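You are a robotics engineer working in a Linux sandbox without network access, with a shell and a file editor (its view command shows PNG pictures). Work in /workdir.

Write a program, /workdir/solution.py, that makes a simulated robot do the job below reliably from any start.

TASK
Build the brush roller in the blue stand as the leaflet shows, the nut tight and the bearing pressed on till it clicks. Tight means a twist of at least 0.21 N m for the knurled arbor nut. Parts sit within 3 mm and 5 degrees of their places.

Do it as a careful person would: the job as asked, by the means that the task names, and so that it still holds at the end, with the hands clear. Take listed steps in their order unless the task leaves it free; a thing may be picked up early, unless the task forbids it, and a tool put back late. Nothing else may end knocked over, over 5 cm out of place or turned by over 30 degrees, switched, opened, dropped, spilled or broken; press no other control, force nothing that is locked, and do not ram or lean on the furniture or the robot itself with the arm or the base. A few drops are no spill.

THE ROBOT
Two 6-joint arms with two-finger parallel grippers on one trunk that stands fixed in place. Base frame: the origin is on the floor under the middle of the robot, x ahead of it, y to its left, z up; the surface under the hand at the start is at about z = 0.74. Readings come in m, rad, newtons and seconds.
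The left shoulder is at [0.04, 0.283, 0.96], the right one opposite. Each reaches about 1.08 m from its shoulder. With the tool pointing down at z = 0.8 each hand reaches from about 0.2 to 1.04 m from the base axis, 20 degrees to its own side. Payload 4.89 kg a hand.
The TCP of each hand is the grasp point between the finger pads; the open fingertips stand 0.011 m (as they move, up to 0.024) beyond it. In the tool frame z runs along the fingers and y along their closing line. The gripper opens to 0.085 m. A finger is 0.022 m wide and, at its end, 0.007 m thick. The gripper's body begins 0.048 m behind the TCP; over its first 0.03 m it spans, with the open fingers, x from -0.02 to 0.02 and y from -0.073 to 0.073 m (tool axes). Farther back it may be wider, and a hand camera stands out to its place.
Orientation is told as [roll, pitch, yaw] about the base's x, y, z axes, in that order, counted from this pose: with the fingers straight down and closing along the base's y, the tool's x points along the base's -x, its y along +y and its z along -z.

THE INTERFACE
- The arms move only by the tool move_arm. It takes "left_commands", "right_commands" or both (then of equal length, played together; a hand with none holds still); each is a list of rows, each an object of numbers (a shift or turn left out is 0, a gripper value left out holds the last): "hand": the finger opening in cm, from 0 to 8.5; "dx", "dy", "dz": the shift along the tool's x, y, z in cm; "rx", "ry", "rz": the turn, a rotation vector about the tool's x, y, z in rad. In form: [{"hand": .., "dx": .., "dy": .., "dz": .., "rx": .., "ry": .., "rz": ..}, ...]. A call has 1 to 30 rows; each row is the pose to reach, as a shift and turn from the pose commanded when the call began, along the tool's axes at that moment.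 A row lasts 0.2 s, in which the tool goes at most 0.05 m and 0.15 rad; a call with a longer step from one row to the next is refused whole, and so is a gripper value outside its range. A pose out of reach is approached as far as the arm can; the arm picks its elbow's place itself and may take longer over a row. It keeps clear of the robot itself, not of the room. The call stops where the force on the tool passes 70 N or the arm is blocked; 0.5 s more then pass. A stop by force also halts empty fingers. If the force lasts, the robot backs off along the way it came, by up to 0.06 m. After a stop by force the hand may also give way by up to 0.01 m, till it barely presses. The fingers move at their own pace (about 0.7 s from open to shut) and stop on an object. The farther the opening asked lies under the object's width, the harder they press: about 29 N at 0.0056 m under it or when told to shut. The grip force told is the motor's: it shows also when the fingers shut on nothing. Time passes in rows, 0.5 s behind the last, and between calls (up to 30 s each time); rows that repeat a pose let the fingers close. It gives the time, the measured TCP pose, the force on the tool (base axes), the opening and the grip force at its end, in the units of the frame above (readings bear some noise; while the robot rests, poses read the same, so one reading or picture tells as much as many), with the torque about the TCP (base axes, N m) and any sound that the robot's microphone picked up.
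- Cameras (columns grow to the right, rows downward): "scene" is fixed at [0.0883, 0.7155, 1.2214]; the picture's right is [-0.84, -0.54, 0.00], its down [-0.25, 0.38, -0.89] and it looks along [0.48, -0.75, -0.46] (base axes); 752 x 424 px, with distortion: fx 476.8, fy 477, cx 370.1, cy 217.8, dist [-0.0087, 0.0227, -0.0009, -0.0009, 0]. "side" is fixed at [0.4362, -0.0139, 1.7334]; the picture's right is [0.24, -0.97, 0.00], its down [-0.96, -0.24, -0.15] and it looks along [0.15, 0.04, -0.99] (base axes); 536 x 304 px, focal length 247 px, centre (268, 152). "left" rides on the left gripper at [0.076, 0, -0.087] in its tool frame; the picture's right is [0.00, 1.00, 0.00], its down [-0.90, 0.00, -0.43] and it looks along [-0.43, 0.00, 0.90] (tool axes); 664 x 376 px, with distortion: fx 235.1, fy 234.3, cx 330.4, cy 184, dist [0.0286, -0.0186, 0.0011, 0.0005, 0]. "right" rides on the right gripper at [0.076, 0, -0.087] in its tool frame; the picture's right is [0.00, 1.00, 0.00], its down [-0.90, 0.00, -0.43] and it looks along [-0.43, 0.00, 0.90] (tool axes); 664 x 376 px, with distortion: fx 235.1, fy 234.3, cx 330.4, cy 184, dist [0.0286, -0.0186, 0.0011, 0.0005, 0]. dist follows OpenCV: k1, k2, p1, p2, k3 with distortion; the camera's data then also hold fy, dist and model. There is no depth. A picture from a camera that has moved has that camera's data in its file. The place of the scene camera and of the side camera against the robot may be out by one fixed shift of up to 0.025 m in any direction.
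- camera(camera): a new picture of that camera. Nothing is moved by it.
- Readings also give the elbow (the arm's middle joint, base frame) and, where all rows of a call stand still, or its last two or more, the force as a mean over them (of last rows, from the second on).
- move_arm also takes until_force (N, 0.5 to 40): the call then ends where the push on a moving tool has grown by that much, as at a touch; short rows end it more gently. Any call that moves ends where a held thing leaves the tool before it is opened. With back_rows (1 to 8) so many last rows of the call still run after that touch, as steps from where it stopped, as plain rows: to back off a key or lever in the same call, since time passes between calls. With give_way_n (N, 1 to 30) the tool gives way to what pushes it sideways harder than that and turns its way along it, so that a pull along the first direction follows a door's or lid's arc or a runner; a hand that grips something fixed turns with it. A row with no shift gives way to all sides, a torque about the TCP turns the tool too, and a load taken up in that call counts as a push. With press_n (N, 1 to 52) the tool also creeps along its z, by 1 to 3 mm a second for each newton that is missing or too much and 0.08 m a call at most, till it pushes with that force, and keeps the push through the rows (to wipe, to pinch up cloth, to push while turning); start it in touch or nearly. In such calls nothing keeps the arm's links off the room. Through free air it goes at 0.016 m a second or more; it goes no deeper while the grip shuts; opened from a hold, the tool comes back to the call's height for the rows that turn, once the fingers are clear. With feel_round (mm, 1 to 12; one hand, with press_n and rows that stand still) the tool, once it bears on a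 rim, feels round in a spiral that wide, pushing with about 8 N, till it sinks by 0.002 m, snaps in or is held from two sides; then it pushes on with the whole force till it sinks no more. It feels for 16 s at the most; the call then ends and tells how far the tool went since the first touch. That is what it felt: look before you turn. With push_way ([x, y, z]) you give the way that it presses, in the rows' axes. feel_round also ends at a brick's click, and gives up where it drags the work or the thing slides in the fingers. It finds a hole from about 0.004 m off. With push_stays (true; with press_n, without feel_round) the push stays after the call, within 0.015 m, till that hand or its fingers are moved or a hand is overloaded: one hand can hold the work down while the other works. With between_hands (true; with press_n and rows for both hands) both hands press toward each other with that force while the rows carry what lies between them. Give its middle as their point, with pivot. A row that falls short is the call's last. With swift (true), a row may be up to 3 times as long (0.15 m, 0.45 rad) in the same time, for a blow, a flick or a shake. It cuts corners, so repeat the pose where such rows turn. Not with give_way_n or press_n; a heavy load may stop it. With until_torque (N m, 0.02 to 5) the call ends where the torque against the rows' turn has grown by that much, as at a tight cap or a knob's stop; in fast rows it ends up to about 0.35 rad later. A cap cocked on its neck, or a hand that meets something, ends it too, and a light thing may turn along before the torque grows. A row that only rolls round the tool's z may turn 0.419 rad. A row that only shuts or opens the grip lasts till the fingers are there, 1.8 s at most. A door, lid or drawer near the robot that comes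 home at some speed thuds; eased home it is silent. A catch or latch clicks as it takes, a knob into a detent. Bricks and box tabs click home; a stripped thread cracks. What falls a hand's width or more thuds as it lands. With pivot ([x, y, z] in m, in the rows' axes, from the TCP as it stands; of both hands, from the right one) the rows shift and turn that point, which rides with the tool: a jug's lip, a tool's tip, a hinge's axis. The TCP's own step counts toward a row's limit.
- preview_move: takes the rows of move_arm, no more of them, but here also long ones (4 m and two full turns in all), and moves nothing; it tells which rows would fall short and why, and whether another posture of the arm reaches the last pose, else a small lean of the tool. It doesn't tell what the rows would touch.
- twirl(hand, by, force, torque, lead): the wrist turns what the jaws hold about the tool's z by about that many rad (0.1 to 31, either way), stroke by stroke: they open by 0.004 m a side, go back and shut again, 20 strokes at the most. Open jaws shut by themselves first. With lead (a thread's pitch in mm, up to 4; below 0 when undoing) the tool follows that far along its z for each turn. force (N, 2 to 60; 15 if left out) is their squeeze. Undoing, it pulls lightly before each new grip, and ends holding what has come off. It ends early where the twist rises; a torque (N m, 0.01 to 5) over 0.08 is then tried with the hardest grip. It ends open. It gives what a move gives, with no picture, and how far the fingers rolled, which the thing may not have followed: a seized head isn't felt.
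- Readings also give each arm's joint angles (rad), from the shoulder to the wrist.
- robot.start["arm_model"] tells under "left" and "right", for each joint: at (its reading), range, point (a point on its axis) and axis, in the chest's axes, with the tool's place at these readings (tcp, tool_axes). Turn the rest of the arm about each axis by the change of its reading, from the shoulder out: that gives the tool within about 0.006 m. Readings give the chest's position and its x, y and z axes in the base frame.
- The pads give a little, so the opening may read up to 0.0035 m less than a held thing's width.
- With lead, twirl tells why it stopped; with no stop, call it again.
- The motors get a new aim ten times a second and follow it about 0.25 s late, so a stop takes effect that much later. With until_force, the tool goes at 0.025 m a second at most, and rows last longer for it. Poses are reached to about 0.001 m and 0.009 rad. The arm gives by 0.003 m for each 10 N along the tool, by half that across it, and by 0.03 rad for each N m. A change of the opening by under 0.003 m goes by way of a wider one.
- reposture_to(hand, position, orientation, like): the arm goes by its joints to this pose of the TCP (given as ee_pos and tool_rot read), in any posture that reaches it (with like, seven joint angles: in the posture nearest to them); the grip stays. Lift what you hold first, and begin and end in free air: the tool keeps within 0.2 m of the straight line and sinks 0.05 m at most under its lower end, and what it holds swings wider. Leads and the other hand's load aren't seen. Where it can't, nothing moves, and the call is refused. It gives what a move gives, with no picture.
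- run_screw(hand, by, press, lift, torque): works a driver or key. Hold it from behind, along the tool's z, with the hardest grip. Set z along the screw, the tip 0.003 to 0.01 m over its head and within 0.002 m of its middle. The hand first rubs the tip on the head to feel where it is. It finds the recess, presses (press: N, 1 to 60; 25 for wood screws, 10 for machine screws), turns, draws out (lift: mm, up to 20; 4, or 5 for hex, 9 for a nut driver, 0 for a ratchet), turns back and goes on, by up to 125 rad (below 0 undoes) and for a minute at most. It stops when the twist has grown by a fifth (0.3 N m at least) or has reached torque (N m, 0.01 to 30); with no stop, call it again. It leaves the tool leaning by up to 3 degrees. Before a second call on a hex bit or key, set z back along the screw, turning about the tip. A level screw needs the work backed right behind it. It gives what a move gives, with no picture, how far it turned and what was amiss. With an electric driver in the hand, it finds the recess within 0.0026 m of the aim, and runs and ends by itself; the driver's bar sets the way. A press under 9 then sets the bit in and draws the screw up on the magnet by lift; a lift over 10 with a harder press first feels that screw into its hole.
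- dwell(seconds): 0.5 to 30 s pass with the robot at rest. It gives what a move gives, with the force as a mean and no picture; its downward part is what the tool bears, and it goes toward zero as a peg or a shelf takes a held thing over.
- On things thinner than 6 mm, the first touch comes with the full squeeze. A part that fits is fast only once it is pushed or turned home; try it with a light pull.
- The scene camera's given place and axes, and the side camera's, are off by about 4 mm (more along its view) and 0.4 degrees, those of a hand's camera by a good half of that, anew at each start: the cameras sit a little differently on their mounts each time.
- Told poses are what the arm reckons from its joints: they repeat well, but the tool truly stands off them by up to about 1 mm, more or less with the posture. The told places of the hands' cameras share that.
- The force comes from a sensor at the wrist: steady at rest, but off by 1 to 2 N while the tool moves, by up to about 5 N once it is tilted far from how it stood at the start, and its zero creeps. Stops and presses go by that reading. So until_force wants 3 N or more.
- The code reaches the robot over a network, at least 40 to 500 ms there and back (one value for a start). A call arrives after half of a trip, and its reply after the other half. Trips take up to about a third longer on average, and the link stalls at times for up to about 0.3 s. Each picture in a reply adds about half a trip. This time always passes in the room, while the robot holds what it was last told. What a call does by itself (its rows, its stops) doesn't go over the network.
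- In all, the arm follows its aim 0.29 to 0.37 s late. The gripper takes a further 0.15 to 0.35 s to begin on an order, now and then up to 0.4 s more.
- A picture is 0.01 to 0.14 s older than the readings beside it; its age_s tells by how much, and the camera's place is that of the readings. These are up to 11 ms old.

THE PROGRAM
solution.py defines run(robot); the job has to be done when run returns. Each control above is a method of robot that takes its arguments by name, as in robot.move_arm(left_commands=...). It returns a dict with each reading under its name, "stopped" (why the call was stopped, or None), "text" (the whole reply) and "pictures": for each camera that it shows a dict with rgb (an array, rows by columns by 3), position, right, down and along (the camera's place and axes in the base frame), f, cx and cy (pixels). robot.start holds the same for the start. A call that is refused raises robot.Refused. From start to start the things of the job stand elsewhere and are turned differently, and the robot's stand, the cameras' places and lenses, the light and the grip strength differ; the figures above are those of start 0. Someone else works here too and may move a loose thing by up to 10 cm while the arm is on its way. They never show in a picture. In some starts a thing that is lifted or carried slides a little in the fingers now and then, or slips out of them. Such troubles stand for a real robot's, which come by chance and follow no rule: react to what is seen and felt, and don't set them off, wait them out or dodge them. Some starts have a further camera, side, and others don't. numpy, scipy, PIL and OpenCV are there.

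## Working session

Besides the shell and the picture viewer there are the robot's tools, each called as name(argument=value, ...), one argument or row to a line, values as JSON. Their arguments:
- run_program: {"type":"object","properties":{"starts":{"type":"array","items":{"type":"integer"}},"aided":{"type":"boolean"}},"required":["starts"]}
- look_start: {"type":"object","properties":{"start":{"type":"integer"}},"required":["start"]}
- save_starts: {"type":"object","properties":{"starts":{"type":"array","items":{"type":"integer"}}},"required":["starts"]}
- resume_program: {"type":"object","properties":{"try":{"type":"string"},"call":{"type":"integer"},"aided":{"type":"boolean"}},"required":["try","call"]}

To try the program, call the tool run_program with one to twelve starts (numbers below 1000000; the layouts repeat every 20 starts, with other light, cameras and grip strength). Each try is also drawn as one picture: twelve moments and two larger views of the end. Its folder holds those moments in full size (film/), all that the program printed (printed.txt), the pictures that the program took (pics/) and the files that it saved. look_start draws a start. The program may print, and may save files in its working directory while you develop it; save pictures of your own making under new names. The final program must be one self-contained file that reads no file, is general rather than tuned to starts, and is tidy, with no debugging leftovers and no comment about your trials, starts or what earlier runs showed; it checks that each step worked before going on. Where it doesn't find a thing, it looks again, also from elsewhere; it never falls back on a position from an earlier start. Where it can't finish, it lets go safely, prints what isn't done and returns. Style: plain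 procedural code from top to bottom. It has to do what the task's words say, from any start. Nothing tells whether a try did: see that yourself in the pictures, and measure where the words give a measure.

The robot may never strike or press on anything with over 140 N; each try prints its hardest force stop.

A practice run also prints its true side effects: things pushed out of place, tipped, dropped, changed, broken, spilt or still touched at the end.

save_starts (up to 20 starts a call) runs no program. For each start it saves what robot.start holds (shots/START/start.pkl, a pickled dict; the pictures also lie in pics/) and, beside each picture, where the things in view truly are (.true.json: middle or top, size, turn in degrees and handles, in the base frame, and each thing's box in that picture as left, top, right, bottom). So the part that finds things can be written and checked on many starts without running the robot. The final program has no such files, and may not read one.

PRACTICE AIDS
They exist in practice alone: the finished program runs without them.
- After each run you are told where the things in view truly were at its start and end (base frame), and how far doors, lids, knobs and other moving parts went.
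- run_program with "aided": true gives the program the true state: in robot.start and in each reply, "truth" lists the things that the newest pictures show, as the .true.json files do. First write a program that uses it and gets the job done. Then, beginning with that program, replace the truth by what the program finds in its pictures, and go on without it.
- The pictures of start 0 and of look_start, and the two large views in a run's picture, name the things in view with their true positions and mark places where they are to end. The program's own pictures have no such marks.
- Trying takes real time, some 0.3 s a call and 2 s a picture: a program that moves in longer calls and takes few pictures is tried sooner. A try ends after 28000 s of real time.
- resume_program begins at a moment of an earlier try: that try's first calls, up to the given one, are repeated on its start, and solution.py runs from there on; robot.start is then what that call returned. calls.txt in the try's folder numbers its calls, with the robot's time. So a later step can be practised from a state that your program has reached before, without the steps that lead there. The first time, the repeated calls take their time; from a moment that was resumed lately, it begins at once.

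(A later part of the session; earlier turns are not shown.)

View /workdir/pics/scene0.png

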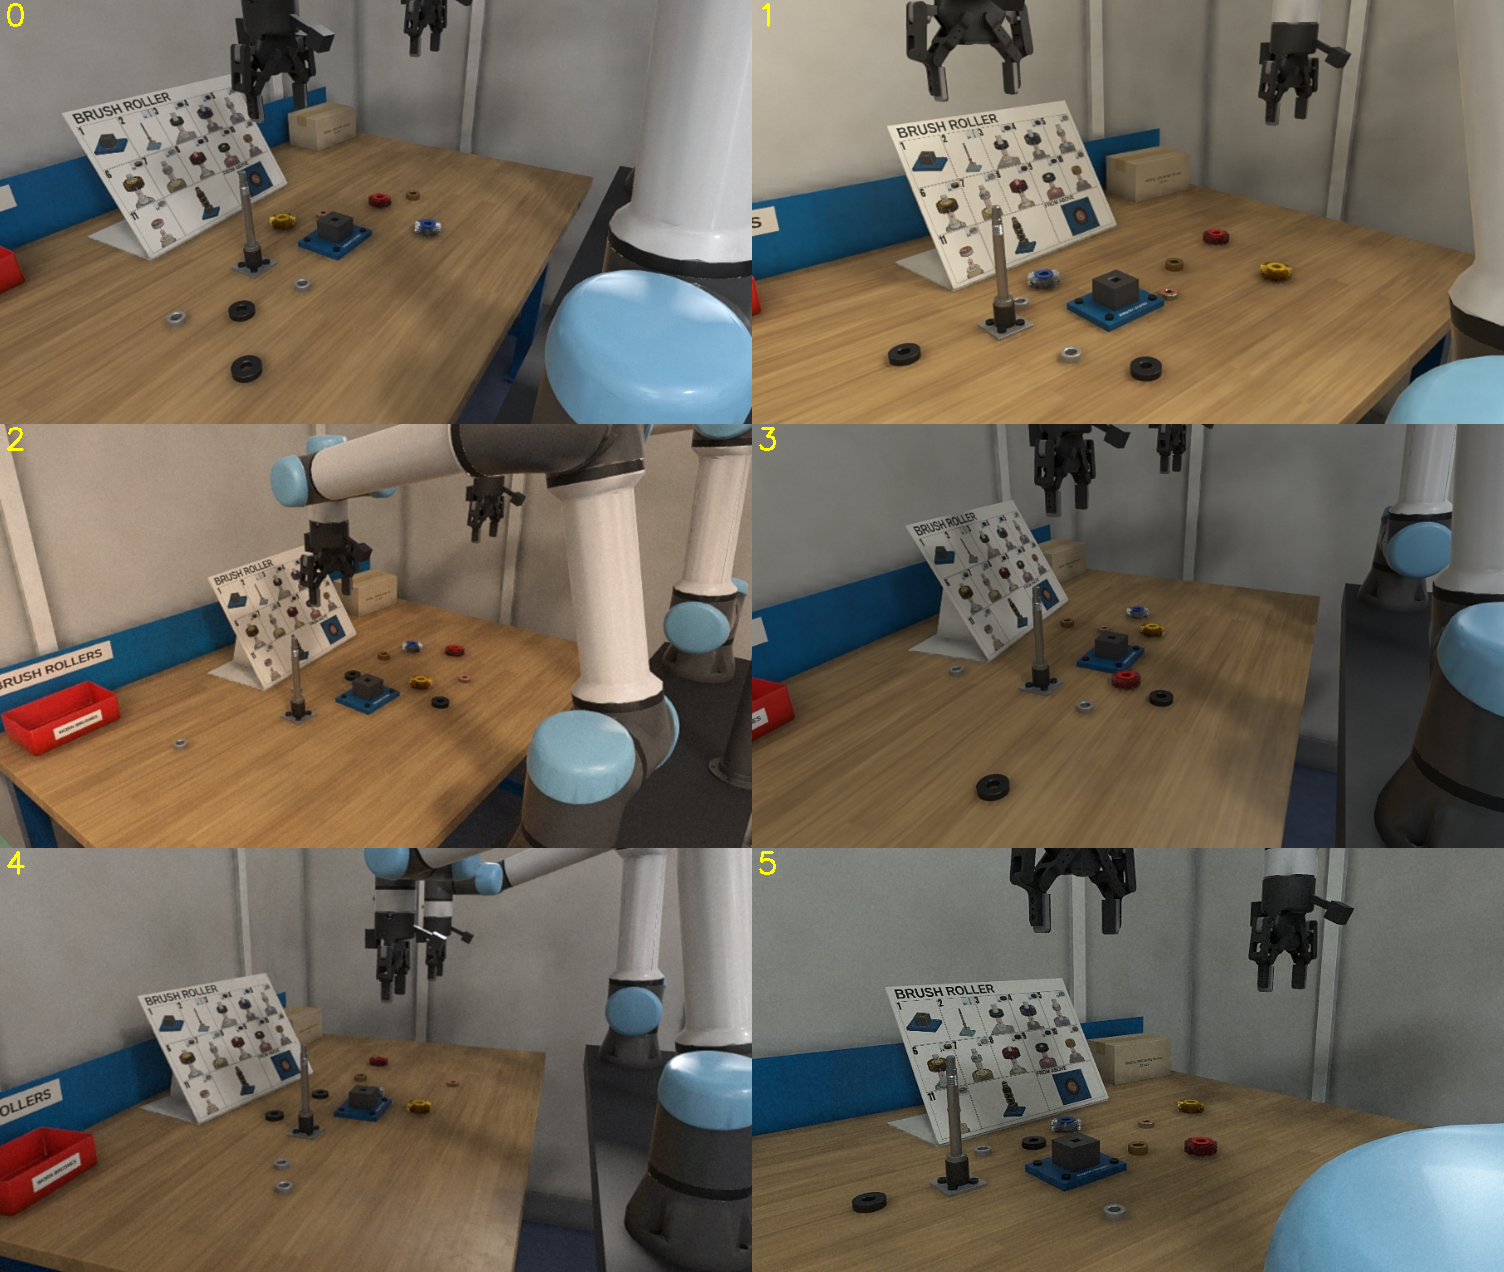

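View /workdir/pics/scene1.png

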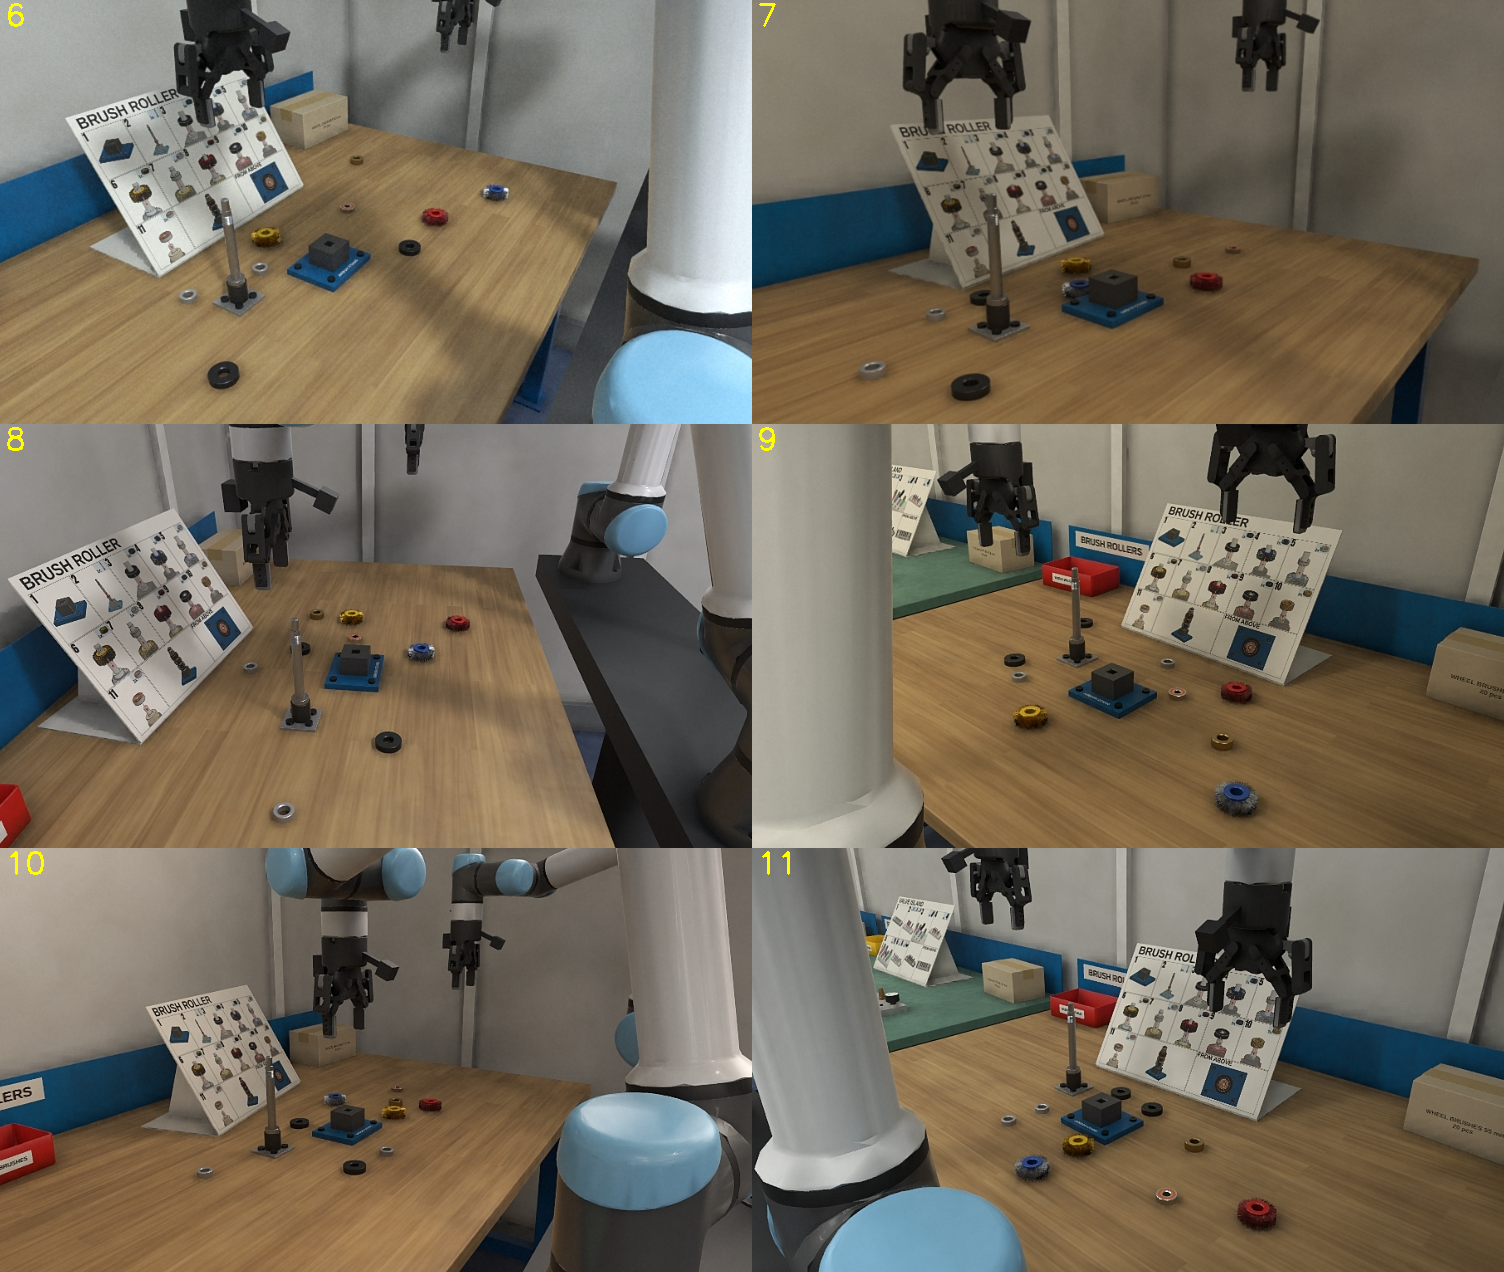

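View /workdir/pics/left1.png

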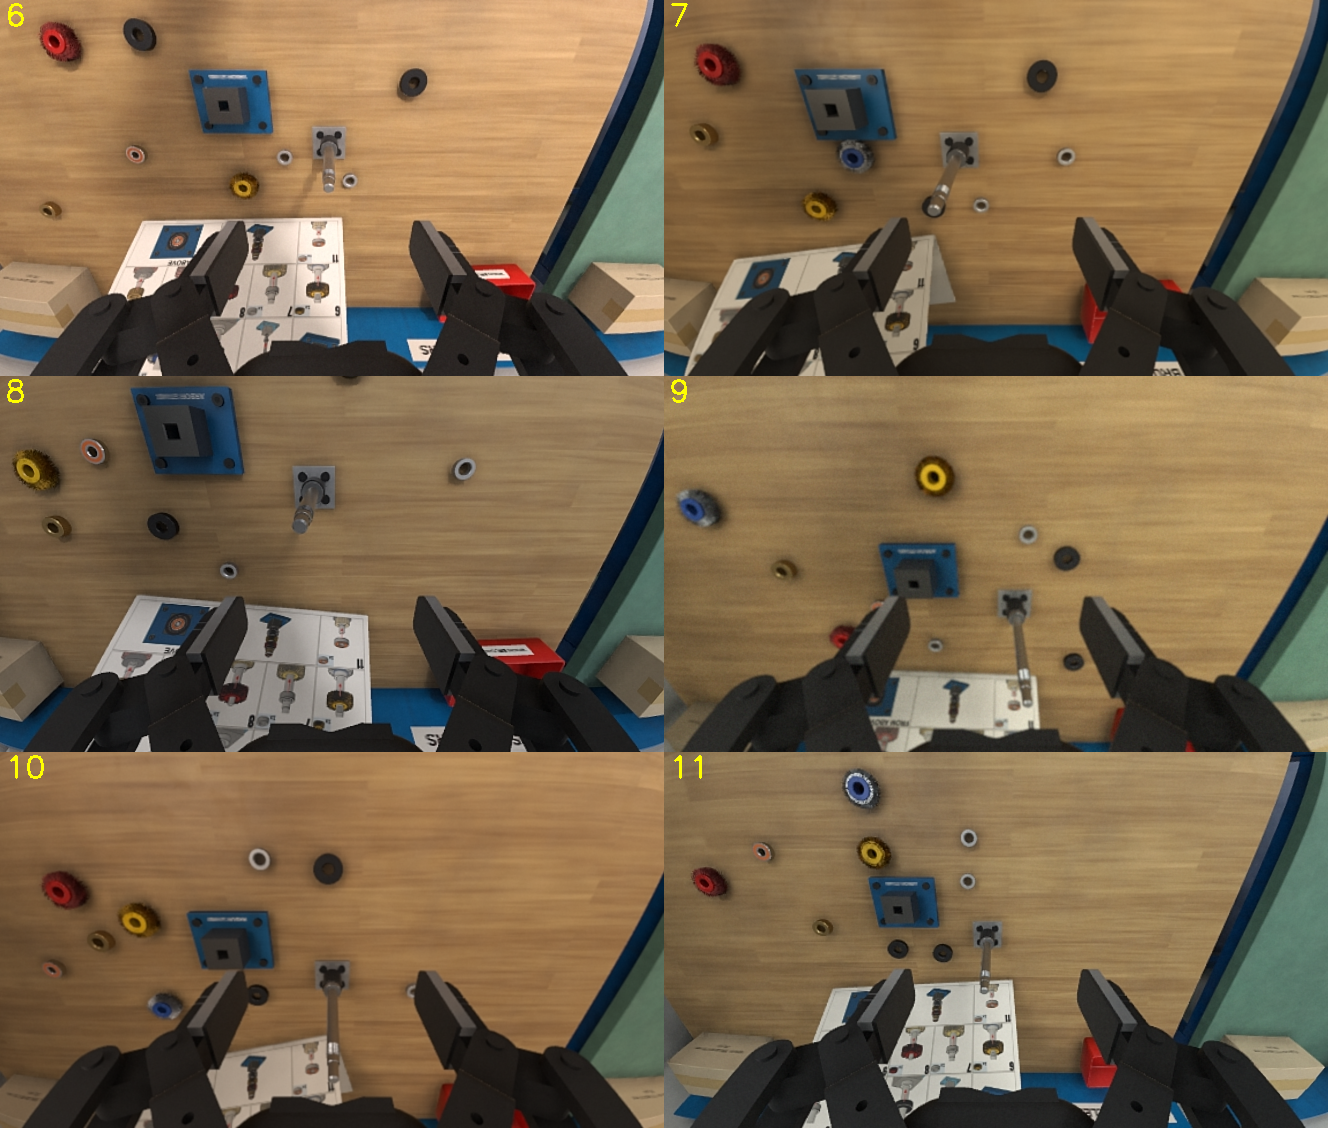

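```bash
cd /workdir; grep -ho '{"name": "leaflet[^}]*}' shots/*/pics/*.true.json | head; grep -ho '"name": "[^"]*"' shots/*/pics/*.true.json | sort | uniq -c; for s in $(seq 0 19); do grep -ho '{"name": "arbor", [^}]*}' shots/$s/pics/000_scene.true.json; done
```

```text
{"name": "leaflet", "centre": [0.947, 0.117, 0.873], "size": [0.42, 0.193, 0.265], "yaw": -98.0, "tilt": 0, "foot_top_z": [0.74, 1.005], "box": [91, 233, 410, 455]}
{"name": "leaflet", "centre": [0.947, 0.117, 0.873], "size": [0.42, 0.193, 0.265], "yaw": -98.0, "tilt": 0, "foot_top_z": [0.74, 1.005], "box": [395, 254, 656, 451]}
{"name": "leaflet", "centre": [0.947, 0.117, 0.873], "size": [0.42, 0.193, 0.265], "yaw": -98.0, "tilt": 0, "foot_top_z": [0.74, 1.005], "box": [371, 69, 567, 266]}
{"name": "leaflet", "centre": [0.947, 0.117, 0.873], "size": [0.42, 0.193, 0.265], "yaw": -98.0, "tilt": 0, "foot_top_z": [0.74, 1.005], "box": [115, 174, 244, 304]}
{"name": "leaflet", "centre": [0.96, 0.21, 0.873], "size": [0.42, 0.193, 0.265], "yaw": -97.0, "tilt": 0, "foot_top_z": [0.74, 1.005], "box": [210, 250, 447, 390]}
{"name": "leaflet", "centre": [0.96, 0.21, 0.873], "size": [0.42, 0.193, 0.265], "yaw": -97.0, "tilt": 0, "foot_top_z": [0.74, 1.005], "box": [422, 238, 707, 454]}
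{"name": "leaflet", "centre": [0.96, 0.21, 0.873], "size": [0.42, 0.193, 0.265], "yaw": -97.0, "tilt": 0, "foot_top_z": [0.74, 1.005], "box": [19, 85, 287, 282]}
{"name": "leaflet", "centre": [0.96, 0.21, 0.873], "size": [0.42, 0.193, 0.265], "yaw": -97.0, "tilt": 0, "foot_top_z": [0.74, 1.005], "box": [271, 232, 514, 304]}
{"name": "leaflet", "centre": [0.931, 0.079, 0.873], "size": [0.42, 0.193, 0.265], "yaw": -89.0, "tilt": 0, "foot_top_z": [0.74, 1.005], "box": [88, 217, 348, 417]}
{"name": "leaflet", "centre": [0.931, 0.079, 0.873], "size": [0.42, 0.193, 0.265], "yaw": -89.0, "tilt": 0, "foot_top_z": [0.74, 1.005], "box": [451, 229, 712, 454]}
    160 "name": "arbor flange"
     80 "name": "arbor"
     80 "name": "ball bearing"
     80 "name": "brass wheel brush"
     80 "name": "knurled arbor nut"
     16 "name": "leaflet"
     80 "name": "nylon wheel brush"
    160 "name": "spacer ring"
     80 "name": "steel wheel brush"
{"name": "arbor", "centre": [0.67, 0.21, 0.839], "size": [0.028, 0.028, 0.182], "yaw": -78.0, "tilt": 0, "foot_top_z": [0.748, 0.93], "box": [238, 170, 260, 252]}
{"name": "arbor", "centre": [0.72, 0.26, 0.839], "size": [0.028, 0.028, 0.182], "yaw": -78.0, "tilt": 0, "foot_top_z": [0.748, 0.93], "box": [239, 205, 261, 307]}
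{"name": "arbor", "centre": [0.72, 0.26, 0.839], "size": [0.028, 0.028, 0.182], "yaw": -78.0, "tilt": 0, "foot_top_z": [0.748, 0.93], "box": [291, 213, 304, 279]}
{"name": "arbor", "centre": [0.67, 0.21, 0.839], "size": [0.028, 0.028, 0.182], "yaw": -78.0, "tilt": 0, "foot_top_z": [0.748, 0.93], "box": [280, 161, 296, 246]}
{"name": "arbor", "centre": [0.72, 0.16, 0.839], "size": [0.028, 0.028, 0.182], "yaw": -78.0, "tilt": 0, "foot_top_z": [0.748, 0.93], "box": [299, 196, 313, 269]}
{"name": "arbor", "centre": [0.77, 0.21, 0.839], "size": [0.028, 0.028, 0.182], "yaw": -78.0, "tilt": 0, "foot_top_z": [0.748, 0.93], "box": [194, 207, 215, 315]}
{"name": "arbor", "centre": [0.67, 0.26, 0.839], "size": [0.028, 0.028, 0.182], "yaw": -78.0, "tilt": 0, "foot_top_z": [0.748, 0.93], "box": [221, 198, 246, 286]}
{"name": "arbor", "centre": [0.72, 0.26, 0.839], "size": [0.028, 0.028, 0.182], "yaw": -78.0, "tilt": 0, "foot_top_z": [0.748, 0.93], "box": [235, 193, 256, 306]}
{"name": "arbor", "centre": [0.67, 0.21, 0.839], "size": [0.028, 0.028, 0.182], "yaw": -78.0, "tilt": 0, "foot_top_z": [0.748, 0.93], "box": [290, 194, 309, 282]}
{"name": "arbor", "centre": [0.72, 0.21, 0.839], "size": [0.028, 0.028, 0.182], "yaw": -78.0, "tilt": 0, "foot_top_z": [0.748, 0.93], "box": [318, 143, 332, 220]}
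{"name": "arbor", "centre": [0.72, 0.11, 0.839], "size": [0.028, 0.028, 0.182], "yaw": -78.0, "tilt": 0, "foot_top_z": [0.748, 0.93], "box": [265, 208, 280, 286]}
{"name": "arbor", "centre": [0.67, 0.16, 0.839], "size": [0.028, 0.028, 0.182], "yaw": -78.0, "tilt": 0, "foot_top_z": [0.748, 0.93], "box": [314, 154, 328, 225]}
{"name": "arbor", "centre": [0.72, 0.11, 0.839], "size": [0.028, 0.028, 0.182], "yaw": -78.0, "tilt": 0, "foot_top_z": [0.748, 0.93], "box": [240, 195, 262, 292]}
{"name": "arbor", "centre": [0.72, 0.26, 0.839], "size": [0.028, 0.028, 0.182], "yaw": -78.0, "tilt": 0, "foot_top_z": [0.748, 0.93], "box": [314, 154, 329, 234]}
{"name": "arbor", "centre": [0.72, 0.26, 0.839], "size": [0.028, 0.028, 0.182], "yaw": -78.0, "tilt": 0, "foot_top_z": [0.748, 0.93], "box": [208, 181, 232, 278]}
{"name": "arbor", "centre": [0.67, 0.21, 0.839], "size": [0.028, 0.028, 0.182], "yaw": -78.0, "tilt": 0, "foot_top_z": [0.748, 0.93], "box": [189, 220, 219, 344]}
{"name": "arbor", "centre": [0.72, 0.16, 0.839], "size": [0.028, 0.028, 0.182], "yaw": -78.0, "tilt": 0, "foot_top_z": [0.748, 0.93], "box": [236, 188, 257, 297]}
{"name": "arbor", "centre": [0.67, 0.21, 0.839], "size": [0.028, 0.028, 0.182], "yaw": -78.0, "tilt": 0, "foot_top_z": [0.748, 0.93], "box": [338, 131, 349, 195]}
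{"name": "arbor", "centre": [0.67, 0.26, 0.839], "size": [0.028, 0.028, 0.182], "yaw": -78.0, "tilt": 0, "foot_top_z": [0.748, 0.93], "box": [310, 139, 324, 214]}
{"name": "arbor", "centre": [0.67, 0.31, 0.839], "size": [0.028, 0.028, 0.182], "yaw": -78.0, "tilt": 0, "foot_top_z": [0.748, 0.93], "box": [231, 171, 253, 269]}
```

```bash
mkdir -p /workdir/dev; cd /workdir; cat > dev/base.py <<'EOF'
import numpy as np, cv2, pickle
from scipy.spatial.transform import Rotation as Rot
R0 = np.diag([-1.0, 1.0, -1.0])
def rot(roll=0, pitch=0, yaw=0):
    return Rot.from_euler('xyz', [roll, pitch, yaw]).as_matrix() @ R0
S = {}
def init(robot):
    S['robot'] = robot; S['last'] = robot.start
    for h in ('left', 'right'):
        sync(h)
def sync(h):
    r = S['last']
    S[h] = (np.array(r[h + '_ee_pos']), rot(*r[h + '_tool_rot']))
def go(h, p=None, R=None, hand=None, step=0.04, hold=0, **kw):
    p0, Ra = S[h]
    p = p0 if p is None else np.array(p, float); R = Ra if R is None else R
    d = Ra.T @ (p - p0); w = Rot.from_matrix(Ra.T @ R).as_rotvec()
    n = max(1, int(np.ceil(max(np.linalg.norm(d) / step, np.linalg.norm(w) / 0.14))))
    if n + hold > 30:
        go(h, (p0 + p) / 2, Ra @ Rot.from_rotvec(w / 2).as_matrix(), hand, step, **kw)
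        return go(h, p, R, hand, step, hold, **kw)
    rows = []
    for i in list(range(1, n + 1)) + [n] * hold:
        a = d * i / n * 100; b = w * i / n
        row = dict(dx=a[0], dy=a[1], dz=a[2], rx=b[0], ry=b[1], rz=b[2])
        if hand is not None: row['hand'] = hand * 100
        rows.append({k: float(v) for k, v in row.items()})
    r = S['robot'].move_arm(**{h + '_commands': rows}, **kw)
    S['last'] = r; S[h] = (p, R)
    if r['stopped'] or kw: sync(h)
    return r
def show(r, h, tag=''):
    print(tag, 't', r['time'], 'pos', r[h + '_ee_pos'], 'rot', r[h + '_tool_rot'], 'F', r[h + '_contact_force'], 'T', r[h + '_ft_torque'], 'w', r[h + '_gripper_width'], r[h + '_gripper_force'], 'stop', r['stopped'])
def snap(cam, name):
    r = S['robot'].camera(camera=cam)
    p = r['pictures'][cam]
    cv2.imwrite(name + '.png', p['rgb'][:, :, ::-1])
    pickle.dump(dict(pic=p, read={k: v for k, v in S['last'].items() if k != 'pictures'}, truth=r.get('truth')), open(name + '.pkl', 'wb'))
    return r
CAM = np.array([0.076, 0, -0.087])
def cam_at(h, c, R, **kw):
    return go(h, np.array(c) - R @ CAM, R, **kw)
EOF
cat dev/base.py > solution.py; cat >> solution.py <<'EOF'
def run(robot):
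    init(robot)
    print(robot.start.keys()); print(robot.start.get('truth'))
    r = go('right', [0.5, -0.35, 1.1])
    print(r['text']); print(r.keys(), r['pictures'].keys())
    R = rot(0, -0.75, 0)
    r = cam_at('left', [0.68, 0.08, 1.04], R); show(r, 'left'); snap('left', 'leaf_all')
    i = 0
    for z, x in ((1.02, 0.815), (0.94, 0.775)):
        for y in (0.2, 0.08, -0.04):
            r = cam_at('left', [x - 0.01, y, z + 0.0], R); show(r, 'left'); snap('left', 'leaf%d' % i); i += 1
            if i >= 3: break
        break
    r = cam_at('left', [0.66, -0.03, 1.04], R); show(r, 'left')
    r = cam_at('left', [0.72, 0.0, 0.93], R); show(r, 'left'); snap('left', 'leaf3')
    r = cam_at('left', [0.72, 0.12, 0.93], R); show(r, 'left'); snap('left', 'leaf4')
    r = cam_at('left', [0.66, 0.12, 1.08], R); show(r, 'left')
    r = cam_at('left', [0.45, 0.26, 1.08], R); show(r, 'left')
    r = cam_at('left', [0.50, 0.26, 0.93], R); show(r, 'left'); snap('left', 'arbor0')
    r = cam_at('left', [0.50, 0.26, 0.86], R); show(r, 'left'); snap('left', 'arbor1')
    r = cam_at('left', [0.47, 0.26, 0.95], R); show(r, 'left')
    r = cam_at('left', [0.57, 0.06, 0.93], rot()); show(r, 'left'); snap('left', 'stand0')
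EOF
```

```text
(no output)
```

run_program(
  starts=[6],
  aided=true,
)

```text
start 6: the program ran to its end; ended at 29 s after 23 calls; force stops 0; side effects: none; picture: runs/003_start6/film.png
truly, at the start (base frame, m): arbor middle [0.67, 0.26, 0.839], turned -78.0 degrees; arbor flange middle [0.503, -0.024, 0.745], turned -121.0 degrees; steel wheel brush middle [0.442, -0.322, 0.75], turned 100.0 degrees; spacer ring middle [0.696, 0.178, 0.745], turned -85.0 degrees; brass wheel brush middle [0.754, 0.095, 0.75], turned 126.0 degrees; spacer ring middle [0.744, 0.301, 0.745], turned 82.0 degrees; nylon wheel brush middle [0.509, -0.148, 0.75], turned -148.0 degrees; arbor flange middle [0.568, 0.398, 0.745], turned 88.0 degrees; knurled arbor nut middle [0.81, -0.315, 0.747], turned -94.0 degrees; ball bearing middle [0.691, -0.093, 0.745], turned 50.0 degrees; leaflet middle [0.931, 0.079, 0.873], turned -89.0 degrees
truly, at the end (base frame, m): arbor middle [0.67, 0.26, 0.839], turned -78.0 degrees; arbor flange middle [0.503, -0.024, 0.745], turned -121.0 degrees; steel wheel brush middle [0.442, -0.322, 0.75], turned 100.0 degrees; spacer ring middle [0.696, 0.178, 0.745], turned -85.0 degrees; brass wheel brush middle [0.754, 0.095, 0.75], turned 126.0 degrees; spacer ring middle [0.744, 0.301, 0.745], turned 82.0 degrees; nylon wheel brush middle [0.509, -0.148, 0.75], turned -148.0 degrees; arbor flange middle [0.568, 0.398, 0.745], turned 88.0 degrees; knurled arbor nut middle [0.81, -0.315, 0.747], turned -94.0 degrees; ball bearing middle [0.691, -0.093, 0.745], turned 50.0 degrees; leaflet middle [0.931, 0.079, 0.873], turned -89.0 degrees
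ft_torque: [-0.04, -0.01, -0.02]
right_gripper_width: 0.0851
right_gripper_force: 0.1
right_joint angles: [-0.147, -0.155, 0.0, 1.824, 1.672, 1.574, -0.147]
right_elbow: [-0.004, -0.404, 1.3801]
right joints allow a turn about the tool's z of: [3.142, -2.793]
chest position: [-0.0001, -0.0001, 0.9599]
chest axes: [[1.0, -0.0001, 0.0001], [0.0001, 1.0, 0.0], [-0.0001, 0.0, 1.0]]
dict_keys(['stopped', 'text', 'time', 'left_ee_pos', 'left_tool_rot', 'left_contact_force', 'left_ft_torque', 'left_gripper_width', 'left_gripper_force', 'left_joint angles', 'left_elbow', 'right_ee_pos', 'right_tool_rot', 'right_contact_force', 'right_ft_torque', 'right_gripper_width', 'right_gripper_force', 'right_joint angles', 'right_elbow', "right joints allow a turn about the tool's z of", 'chest position', 'chest axes', 'truth', 'pictures']) dict_keys([])
 t 3.8 pos [0.7944, 0.08, 1.028] rot [0.005, -0.745, 0.002] F [-0.5, -1.1, 0.2] T [0.13, -0.04, 0.09] w 0.0851 0.2 stop None
 t 6.2 pos [0.9199, 0.1999, 1.008] rot [0.003, -0.747, 0.002] F [-0.5, -1.0, 0.3] T [0.12, -0.04, 0.08] w 0.0851 0.1 stop None
 t 8.1 pos [0.9197, 0.0795, 1.0079] rot [0.005, -0.747, 0.002] F [-0.8, -0.6, 0.3] T [0.08, -0.04, 0.02] w 0.0851 0.2 stop None
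 t 10.1 pos [0.9196, -0.0401, 1.0075] rot [0.005, -0.747, 0.002] F [-0.4, -1.1, 0.1] T [0.11, -0.01, 0.08] w 0.0851 0.0 stop None
 t 12.2 pos [0.7745, -0.0301, 1.0276] rot [0.002, -0.751, 0.002] F [0.4, -1.2, 0.6] T [0.15, 0.11, 0.1] w 0.0851 0.1 stop None
 t 13.9 pos [0.8349, -0.0, 0.9182] rot [0.004, -0.747, 0.002] F [-0.8, -1.4, 0.4] T [0.17, -0.05, 0.11] w 0.0851 0.1 stop None
 t 15.9 pos [0.8346, 0.1196, 0.9181] rot [0.0, -0.751, 0.002] F [-0.1, -1.6, -0.4] T [0.19, -0.06, 0.14] w 0.0851 0.0 stop None
 t 18.2 pos [0.7748, 0.1201, 1.0673] rot [0.0, -0.751, 0.0] F [-0.3, -1.4, 0.2] T [0.18, -0.02, 0.12] w 0.0851 0.1 stop None
 t 20.5 pos [0.5643, 0.2592, 1.0674] rot [-0.002, -0.754, 0.002] F [-0.2, -1.6, -0.1] T [0.2, -0.02, 0.14] w 0.0851 0.1 stop None
 t 22.2 pos [0.6147, 0.2601, 0.9181] rot [0.0, -0.75, 0.002] F [-1.1, -0.3, 0.3] T [0.06, -0.07, 0.02] w 0.0851 0.1 stop None
 t 23.9 pos [0.6145, 0.2602, 0.848] rot [0.0, -0.75, 0.002] F [-0.2, -1.5, 0.8] T [0.18, 0.06, 0.13] w 0.0851 0.1 stop None
 t 25.9 pos [0.5846, 0.2595, 0.9382] rot [0.0, -0.752, 0.002] F [-0.3, -1.3, -0.1] T [0.16, -0.04, 0.1] w 0.0851 0.0 stop None
 t 28.0 pos [0.6452, 0.0594, 0.842] rot [0.003, 0.003, 0.002] F [0.5, -0.1, -0.7] T [-0.01, 0.07, -0.01] w 0.0851 0.1 stop None
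```

```bash
cd /workdir/runs/003_start6; ls -R . | head -70; head -c 3000 printed.txt; cat calls.txt | head; python3 -c "
import cv2,numpy as np
for out,ns in (('a',['leaf0','leaf1','leaf2','leaf_all']),('b',['leaf3','leaf4','arbor0','arbor1'])):
    ims=[cv2.resize(cv2.imread(n+'.png')[::-1,::-1],None,fx=1.5,fy=1.5,interpolation=cv2.INTER_CUBIC) for n in ns]
    cv2.imwrite('/workdir/pics/%s.png'%out,np.vstack([np.hstack(ims[:2]),np.hstack(ims[2:])]))
"
```

```text
.:
arbor0.pkl
arbor0.png
arbor1.pkl
arbor1.png
calls.txt
film
film.png
leaf0.pkl
leaf0.png
leaf1.pkl
leaf1.png
leaf2.pkl
leaf2.png
leaf3.pkl
leaf3.png
leaf4.pkl
leaf4.png
leaf_all.pkl
leaf_all.png
pics
printed.txt
solution.py
stand0.pkl
stand0.png

./film:
00_0s.png
01_0s.png
02_6s.png
03_6s.png
04_12s.png
05_12s.png
06_18s.png
07_18s.png
08_24s.png
09_24s.png
10_29s.png
11_29s.png

./pics:
000_left.json
000_left.png
000_right.json
000_right.png
000_scene.json
000_scene.png
000_side.json
000_side.png
003_left.json
003_left.png
006_left.json
006_left.png
008_left.json
008_left.png
010_left.json
010_left.png
014_left.json
014_left.png
016_left.json
016_left.png
021_left.json
021_left.png
024_left.json
024_left.png
027_left.json
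027_left.png
dict_keys(['stopped', 'text', 'time', 'left_ee_pos', 'left_tool_rot', 'left_contact_force', 'left_ft_torque', 'left_gripper_width', 'left_gripper_force', 'left_joint angles', 'left_elbow', 'right_ee_pos', 'right_tool_rot', 'right_contact_force', 'right_ft_torque', 'right_gripper_width', 'right_gripper_force', 'right_joint angles', 'right_elbow', 'chest position', 'chest axes', 'truth', 'pictures', 'arm_model'])
[{'name': 'arbor', 'centre': [0.67, 0.26, 0.839], 'size': [0.028, 0.028, 0.182], 'yaw': -78.0, 'tilt': 0, 'foot_top_z': [0.748, 0.93]}, {'name': 'arbor flange', 'centre': [0.503, -0.024, 0.745], 'size': [0.042, 0.042, 0.011], 'yaw': -121.0, 'tilt': 0, 'foot_top_z': [0.74, 0.751]}, {'name': 'steel wheel brush', 'centre': [0.442, -0.322, 0.75], 'size': [0.055, 0.055, 0.021], 'yaw': 100.0, 'tilt': 0, 'foot_top_z': [0.74, 0.761]}, {'name': 'spacer ring', 'centre': [0.696, 0.178, 0.745], 'size': [0.028, 0.028, 0.011], 'yaw': -85.0, 'tilt': 0, 'foot_top_z': [0.74, 0.751]}, {'name': 'brass wheel brush', 'centre': [0.754, 0.095, 0.75], 'size': [0.055, 0.055, 0.021], 'yaw': 126.0, 'tilt': 0, 'foot_top_z': [0.74, 0.761]}, {'name': 'spacer ring', 'centre': [0.744, 0.301, 0.745], 'size': [0.028, 0.028, 0.011], 'yaw': 82.0, 'tilt': 0, 'foot_top_z': [0.74, 0.751]}, {'name': 'nylon wheel brush', 'centre': [0.509, -0.148, 0.75], 'size': [0.055, 0.055, 0.021], 'yaw': -148.0, 'tilt': 0, 'foot_top_z': [0.74, 0.761]}, {'name': 'arbor flange', 'centre': [0.568, 0.398, 0.745], 'size': [0.042, 0.042, 0.011], 'yaw': 88.0, 'tilt': 0, 'foot_top_z': [0.74, 0.751]}, {'name': 'knurled arbor nut', 'centre': [0.81, -0.315, 0.747], 'size': [0.033, 0.033, 0.014], 'yaw': -94.0, 'tilt': 0, 'foot_top_z': [0.74, 0.754]}, {'name': 'ball bearing', 'centre': [0.691, -0.093, 0.745], 'size':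 [0.032, 0.032, 0.01], 'yaw': 50.0, 'tilt': 0, 'foot_top_z': [0.74, 0.75]}, {'name': 'leaflet', 'centre': [0.931, 0.079, 0.873], 'size': [0.42, 0.193, 0.265], 'yaw': -89.0, 'tilt': 0, 'foot_top_z': [0.74, 1.005]}]
time: 1.5
left_ee_pos: [0.6288, 0.2605, 1.076]
left_tool_rot: [-0.002, 0.0, 0.0]
left_contact_force: [0.4, -0.6, -0.6]
left_ft_torque: [0.08, 0.05, 0.0]
left_gripper_width: 0.0851
left_gripper_force: 0.0
left_joint angles: [0.044, 0.208, 0.0, 1.511, 1.719, 1.569, 0.044]
left_elbow: [0.147, 0.409, 1.376]
right_ee_pos: [0.5003, -0.3503, 1.1]
right_tool_rot: [-0.004, -0.003, 0.0]
right_contact_force: [-0.3, 0.5, -0.1]
right_ft_torque: [-0.04, -0.01, -0.02]
right_gripper_width: 0.0851
right_gripper_force: 0.1
right_joint angles: [-0.147, -0.155, 0.0, 1.824, 1.672, 1.574, -0.147]
right_elbow: [-0.004, -0.404, 1.3801]
right joints allow a turn about the tool's z of: [3.142, -2.793]
chest position: [-0.0001, -0.0001, 0.9599]
chest axes: [[1.0, -0.0001, 0.0001], [0.0001, 1.0, 0.0], [-0.0001, 0.0, 1.0]]
dict_keys(['stopped', 'text', 'time', 'left_ee_pos', 'left_tool_rot', 'left_contact_force', 'left_ft_torque', 'left_gripper_width', 'left_gripper_force', 'left_joint angles', 'left_elbow', 'rig1 1.5 s move_arm
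2 3.8 s move_arm
3 4.1 s camera
4 6.2 s move_arm
5 6.4 s camera
6 8.1 s move_arm
7 8.4 s camera
8 10.1 s move_arm
9 10.3 s camera
10 12.2 s move_arm
```

View /workdir/pics/a.png

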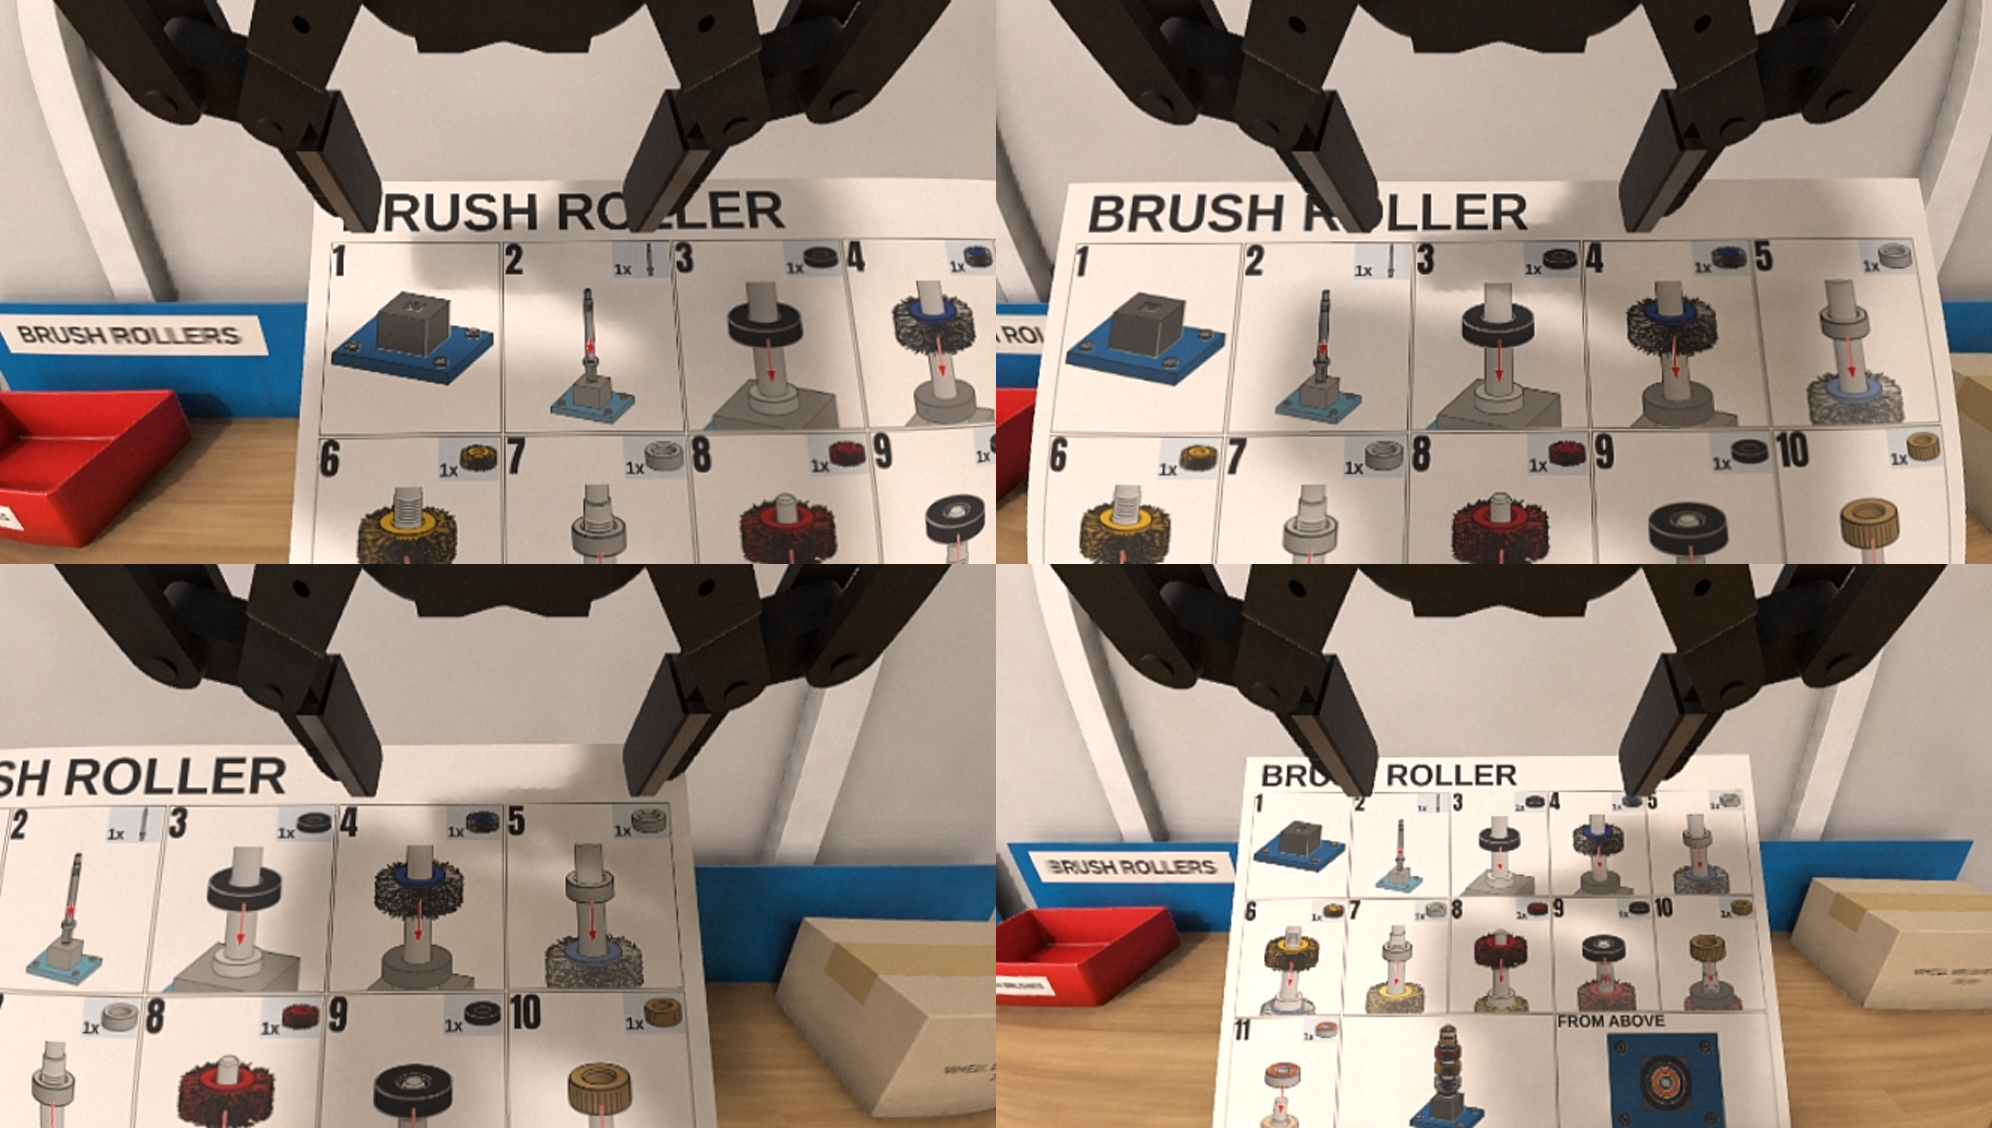

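View /workdir/pics/b.png

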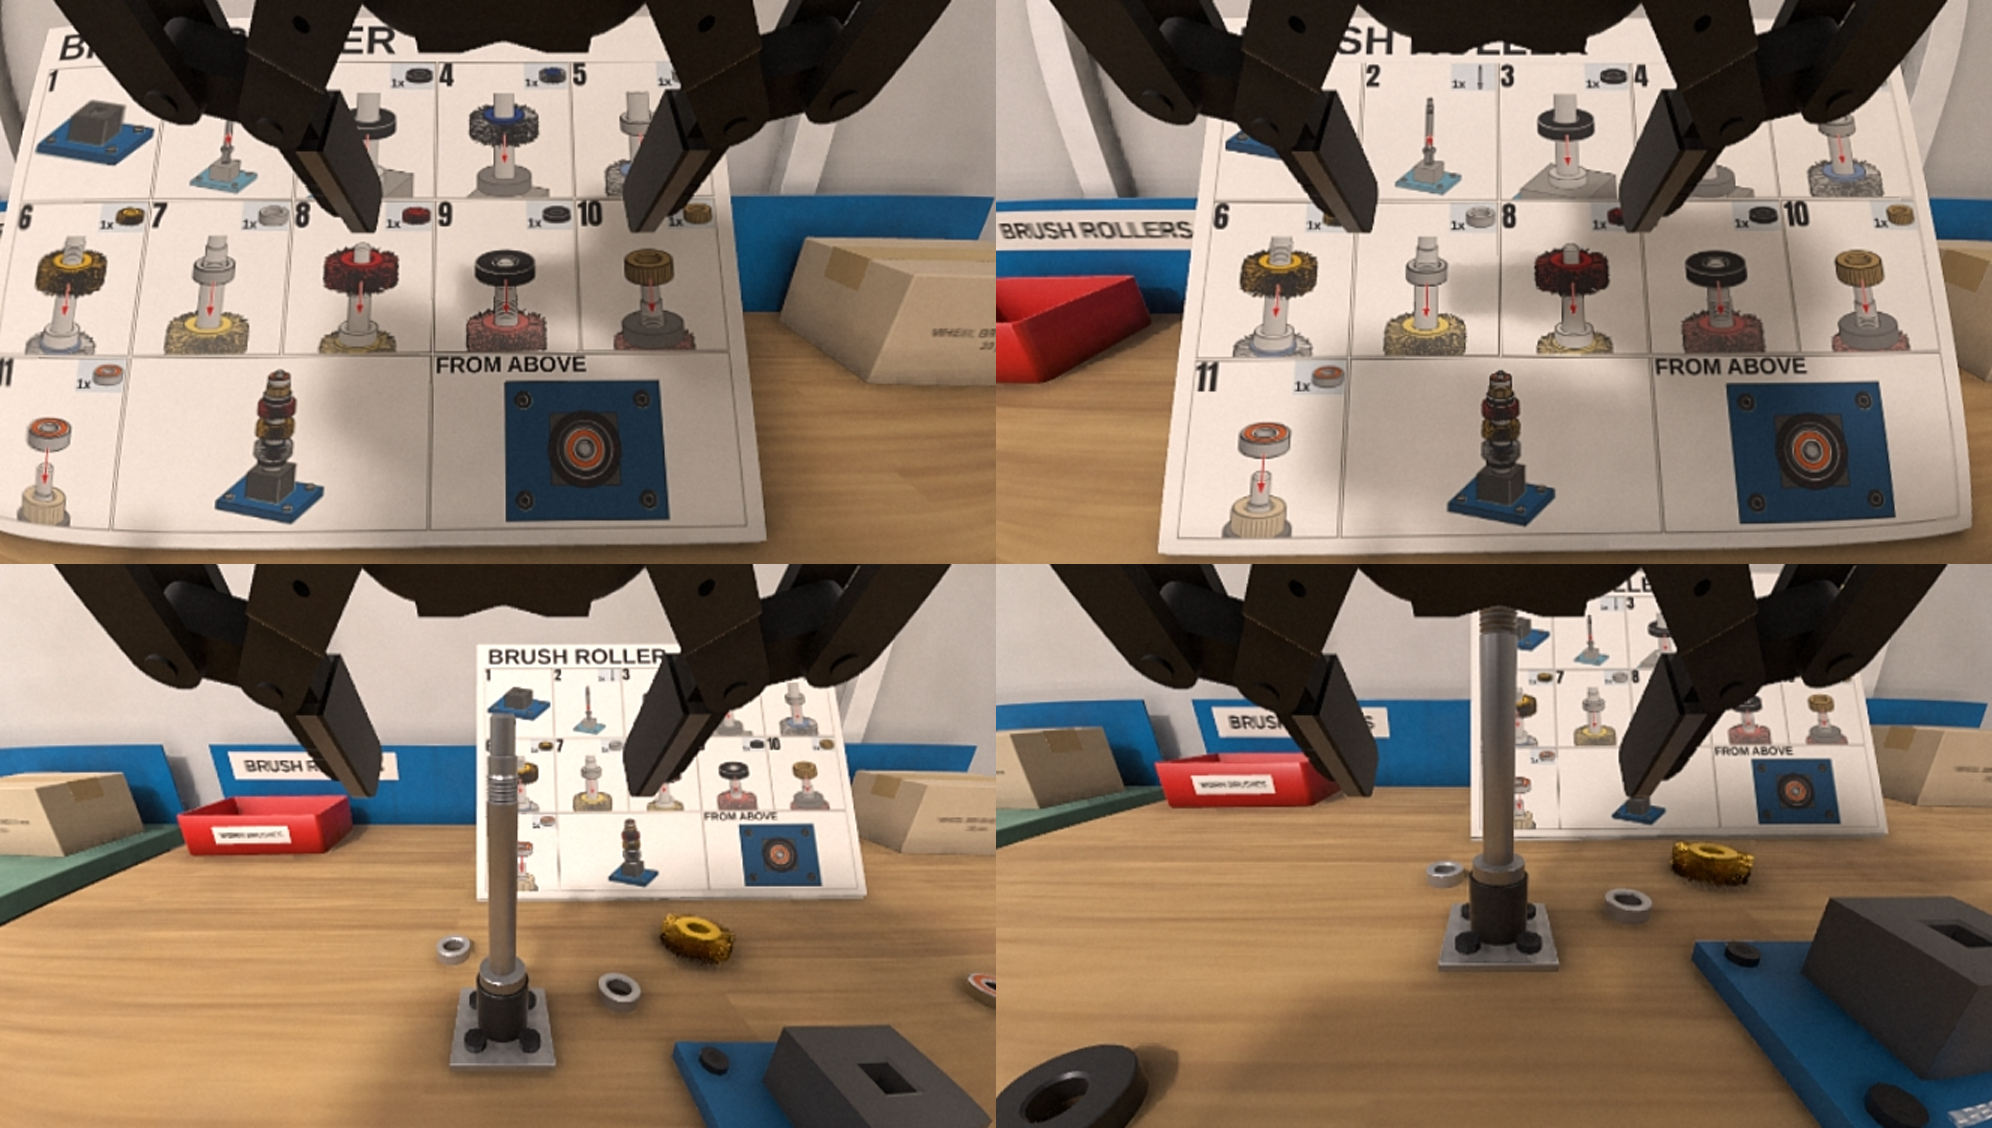

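```bash
cd /workdir; cat dev/base.py > solution.py; cat >> solution.py <<'EOF'
def run(robot):
    init(robot)
    r = go('left', [0.67, 0.26, 1.0], rot(), hand=0.05); show(r, 'left'); snap('left', 'top0')
    r = go('left', [0.67, 0.26, 0.95], rot(), hand=0.05); show(r, 'left'); snap('left', 'top1')
    r = go('left', [0.67, 0.26, 0.895], rot(), hand=0.05); show(r, 'left'); snap('left', 'top2')
    r = go('left', hand=0.0); show(r, 'left'); print(r['text']); snap('left', 'top3')
    r = go('left', [0.67, 0.26, 0.94], step=0.01); show(r, 'left')
    r = go('left', [0.62, 0.2, 1.05]); show(r, 'left'); snap('left', 'top4')
    # right camera looks at the lower end from the side
    R = rot(0, -0.9, np.pi / 2 - 0.3)
    print(robot.preview_move(right_commands=[dict(dx=0, dy=0, dz=0, rz=-1.2)])['text'][:600])
    go('right', [0.55, -0.15, 1.05], rot(0, 0, np.pi / 2 - 0.3))
    r = cam_at('right', [0.58, 0.03, 0.95], R); show(r, 'right'); snap('right', 'end0')
    r = go('left', [0.62, 0.18, 1.07]); show(r, 'left'); snap('right', 'end1')
    r = go('left', [0.62, 0.18, 1.07], rot(0, 0, 0.5)); show(r, 'left'); snap('right', 'end2')
    r = go('left', [0.62, 0.18, 1.07], rot(0, 0, -0.5)); show(r, 'left'); snap('right', 'end3')
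EOF
```

```text
(no output)
```

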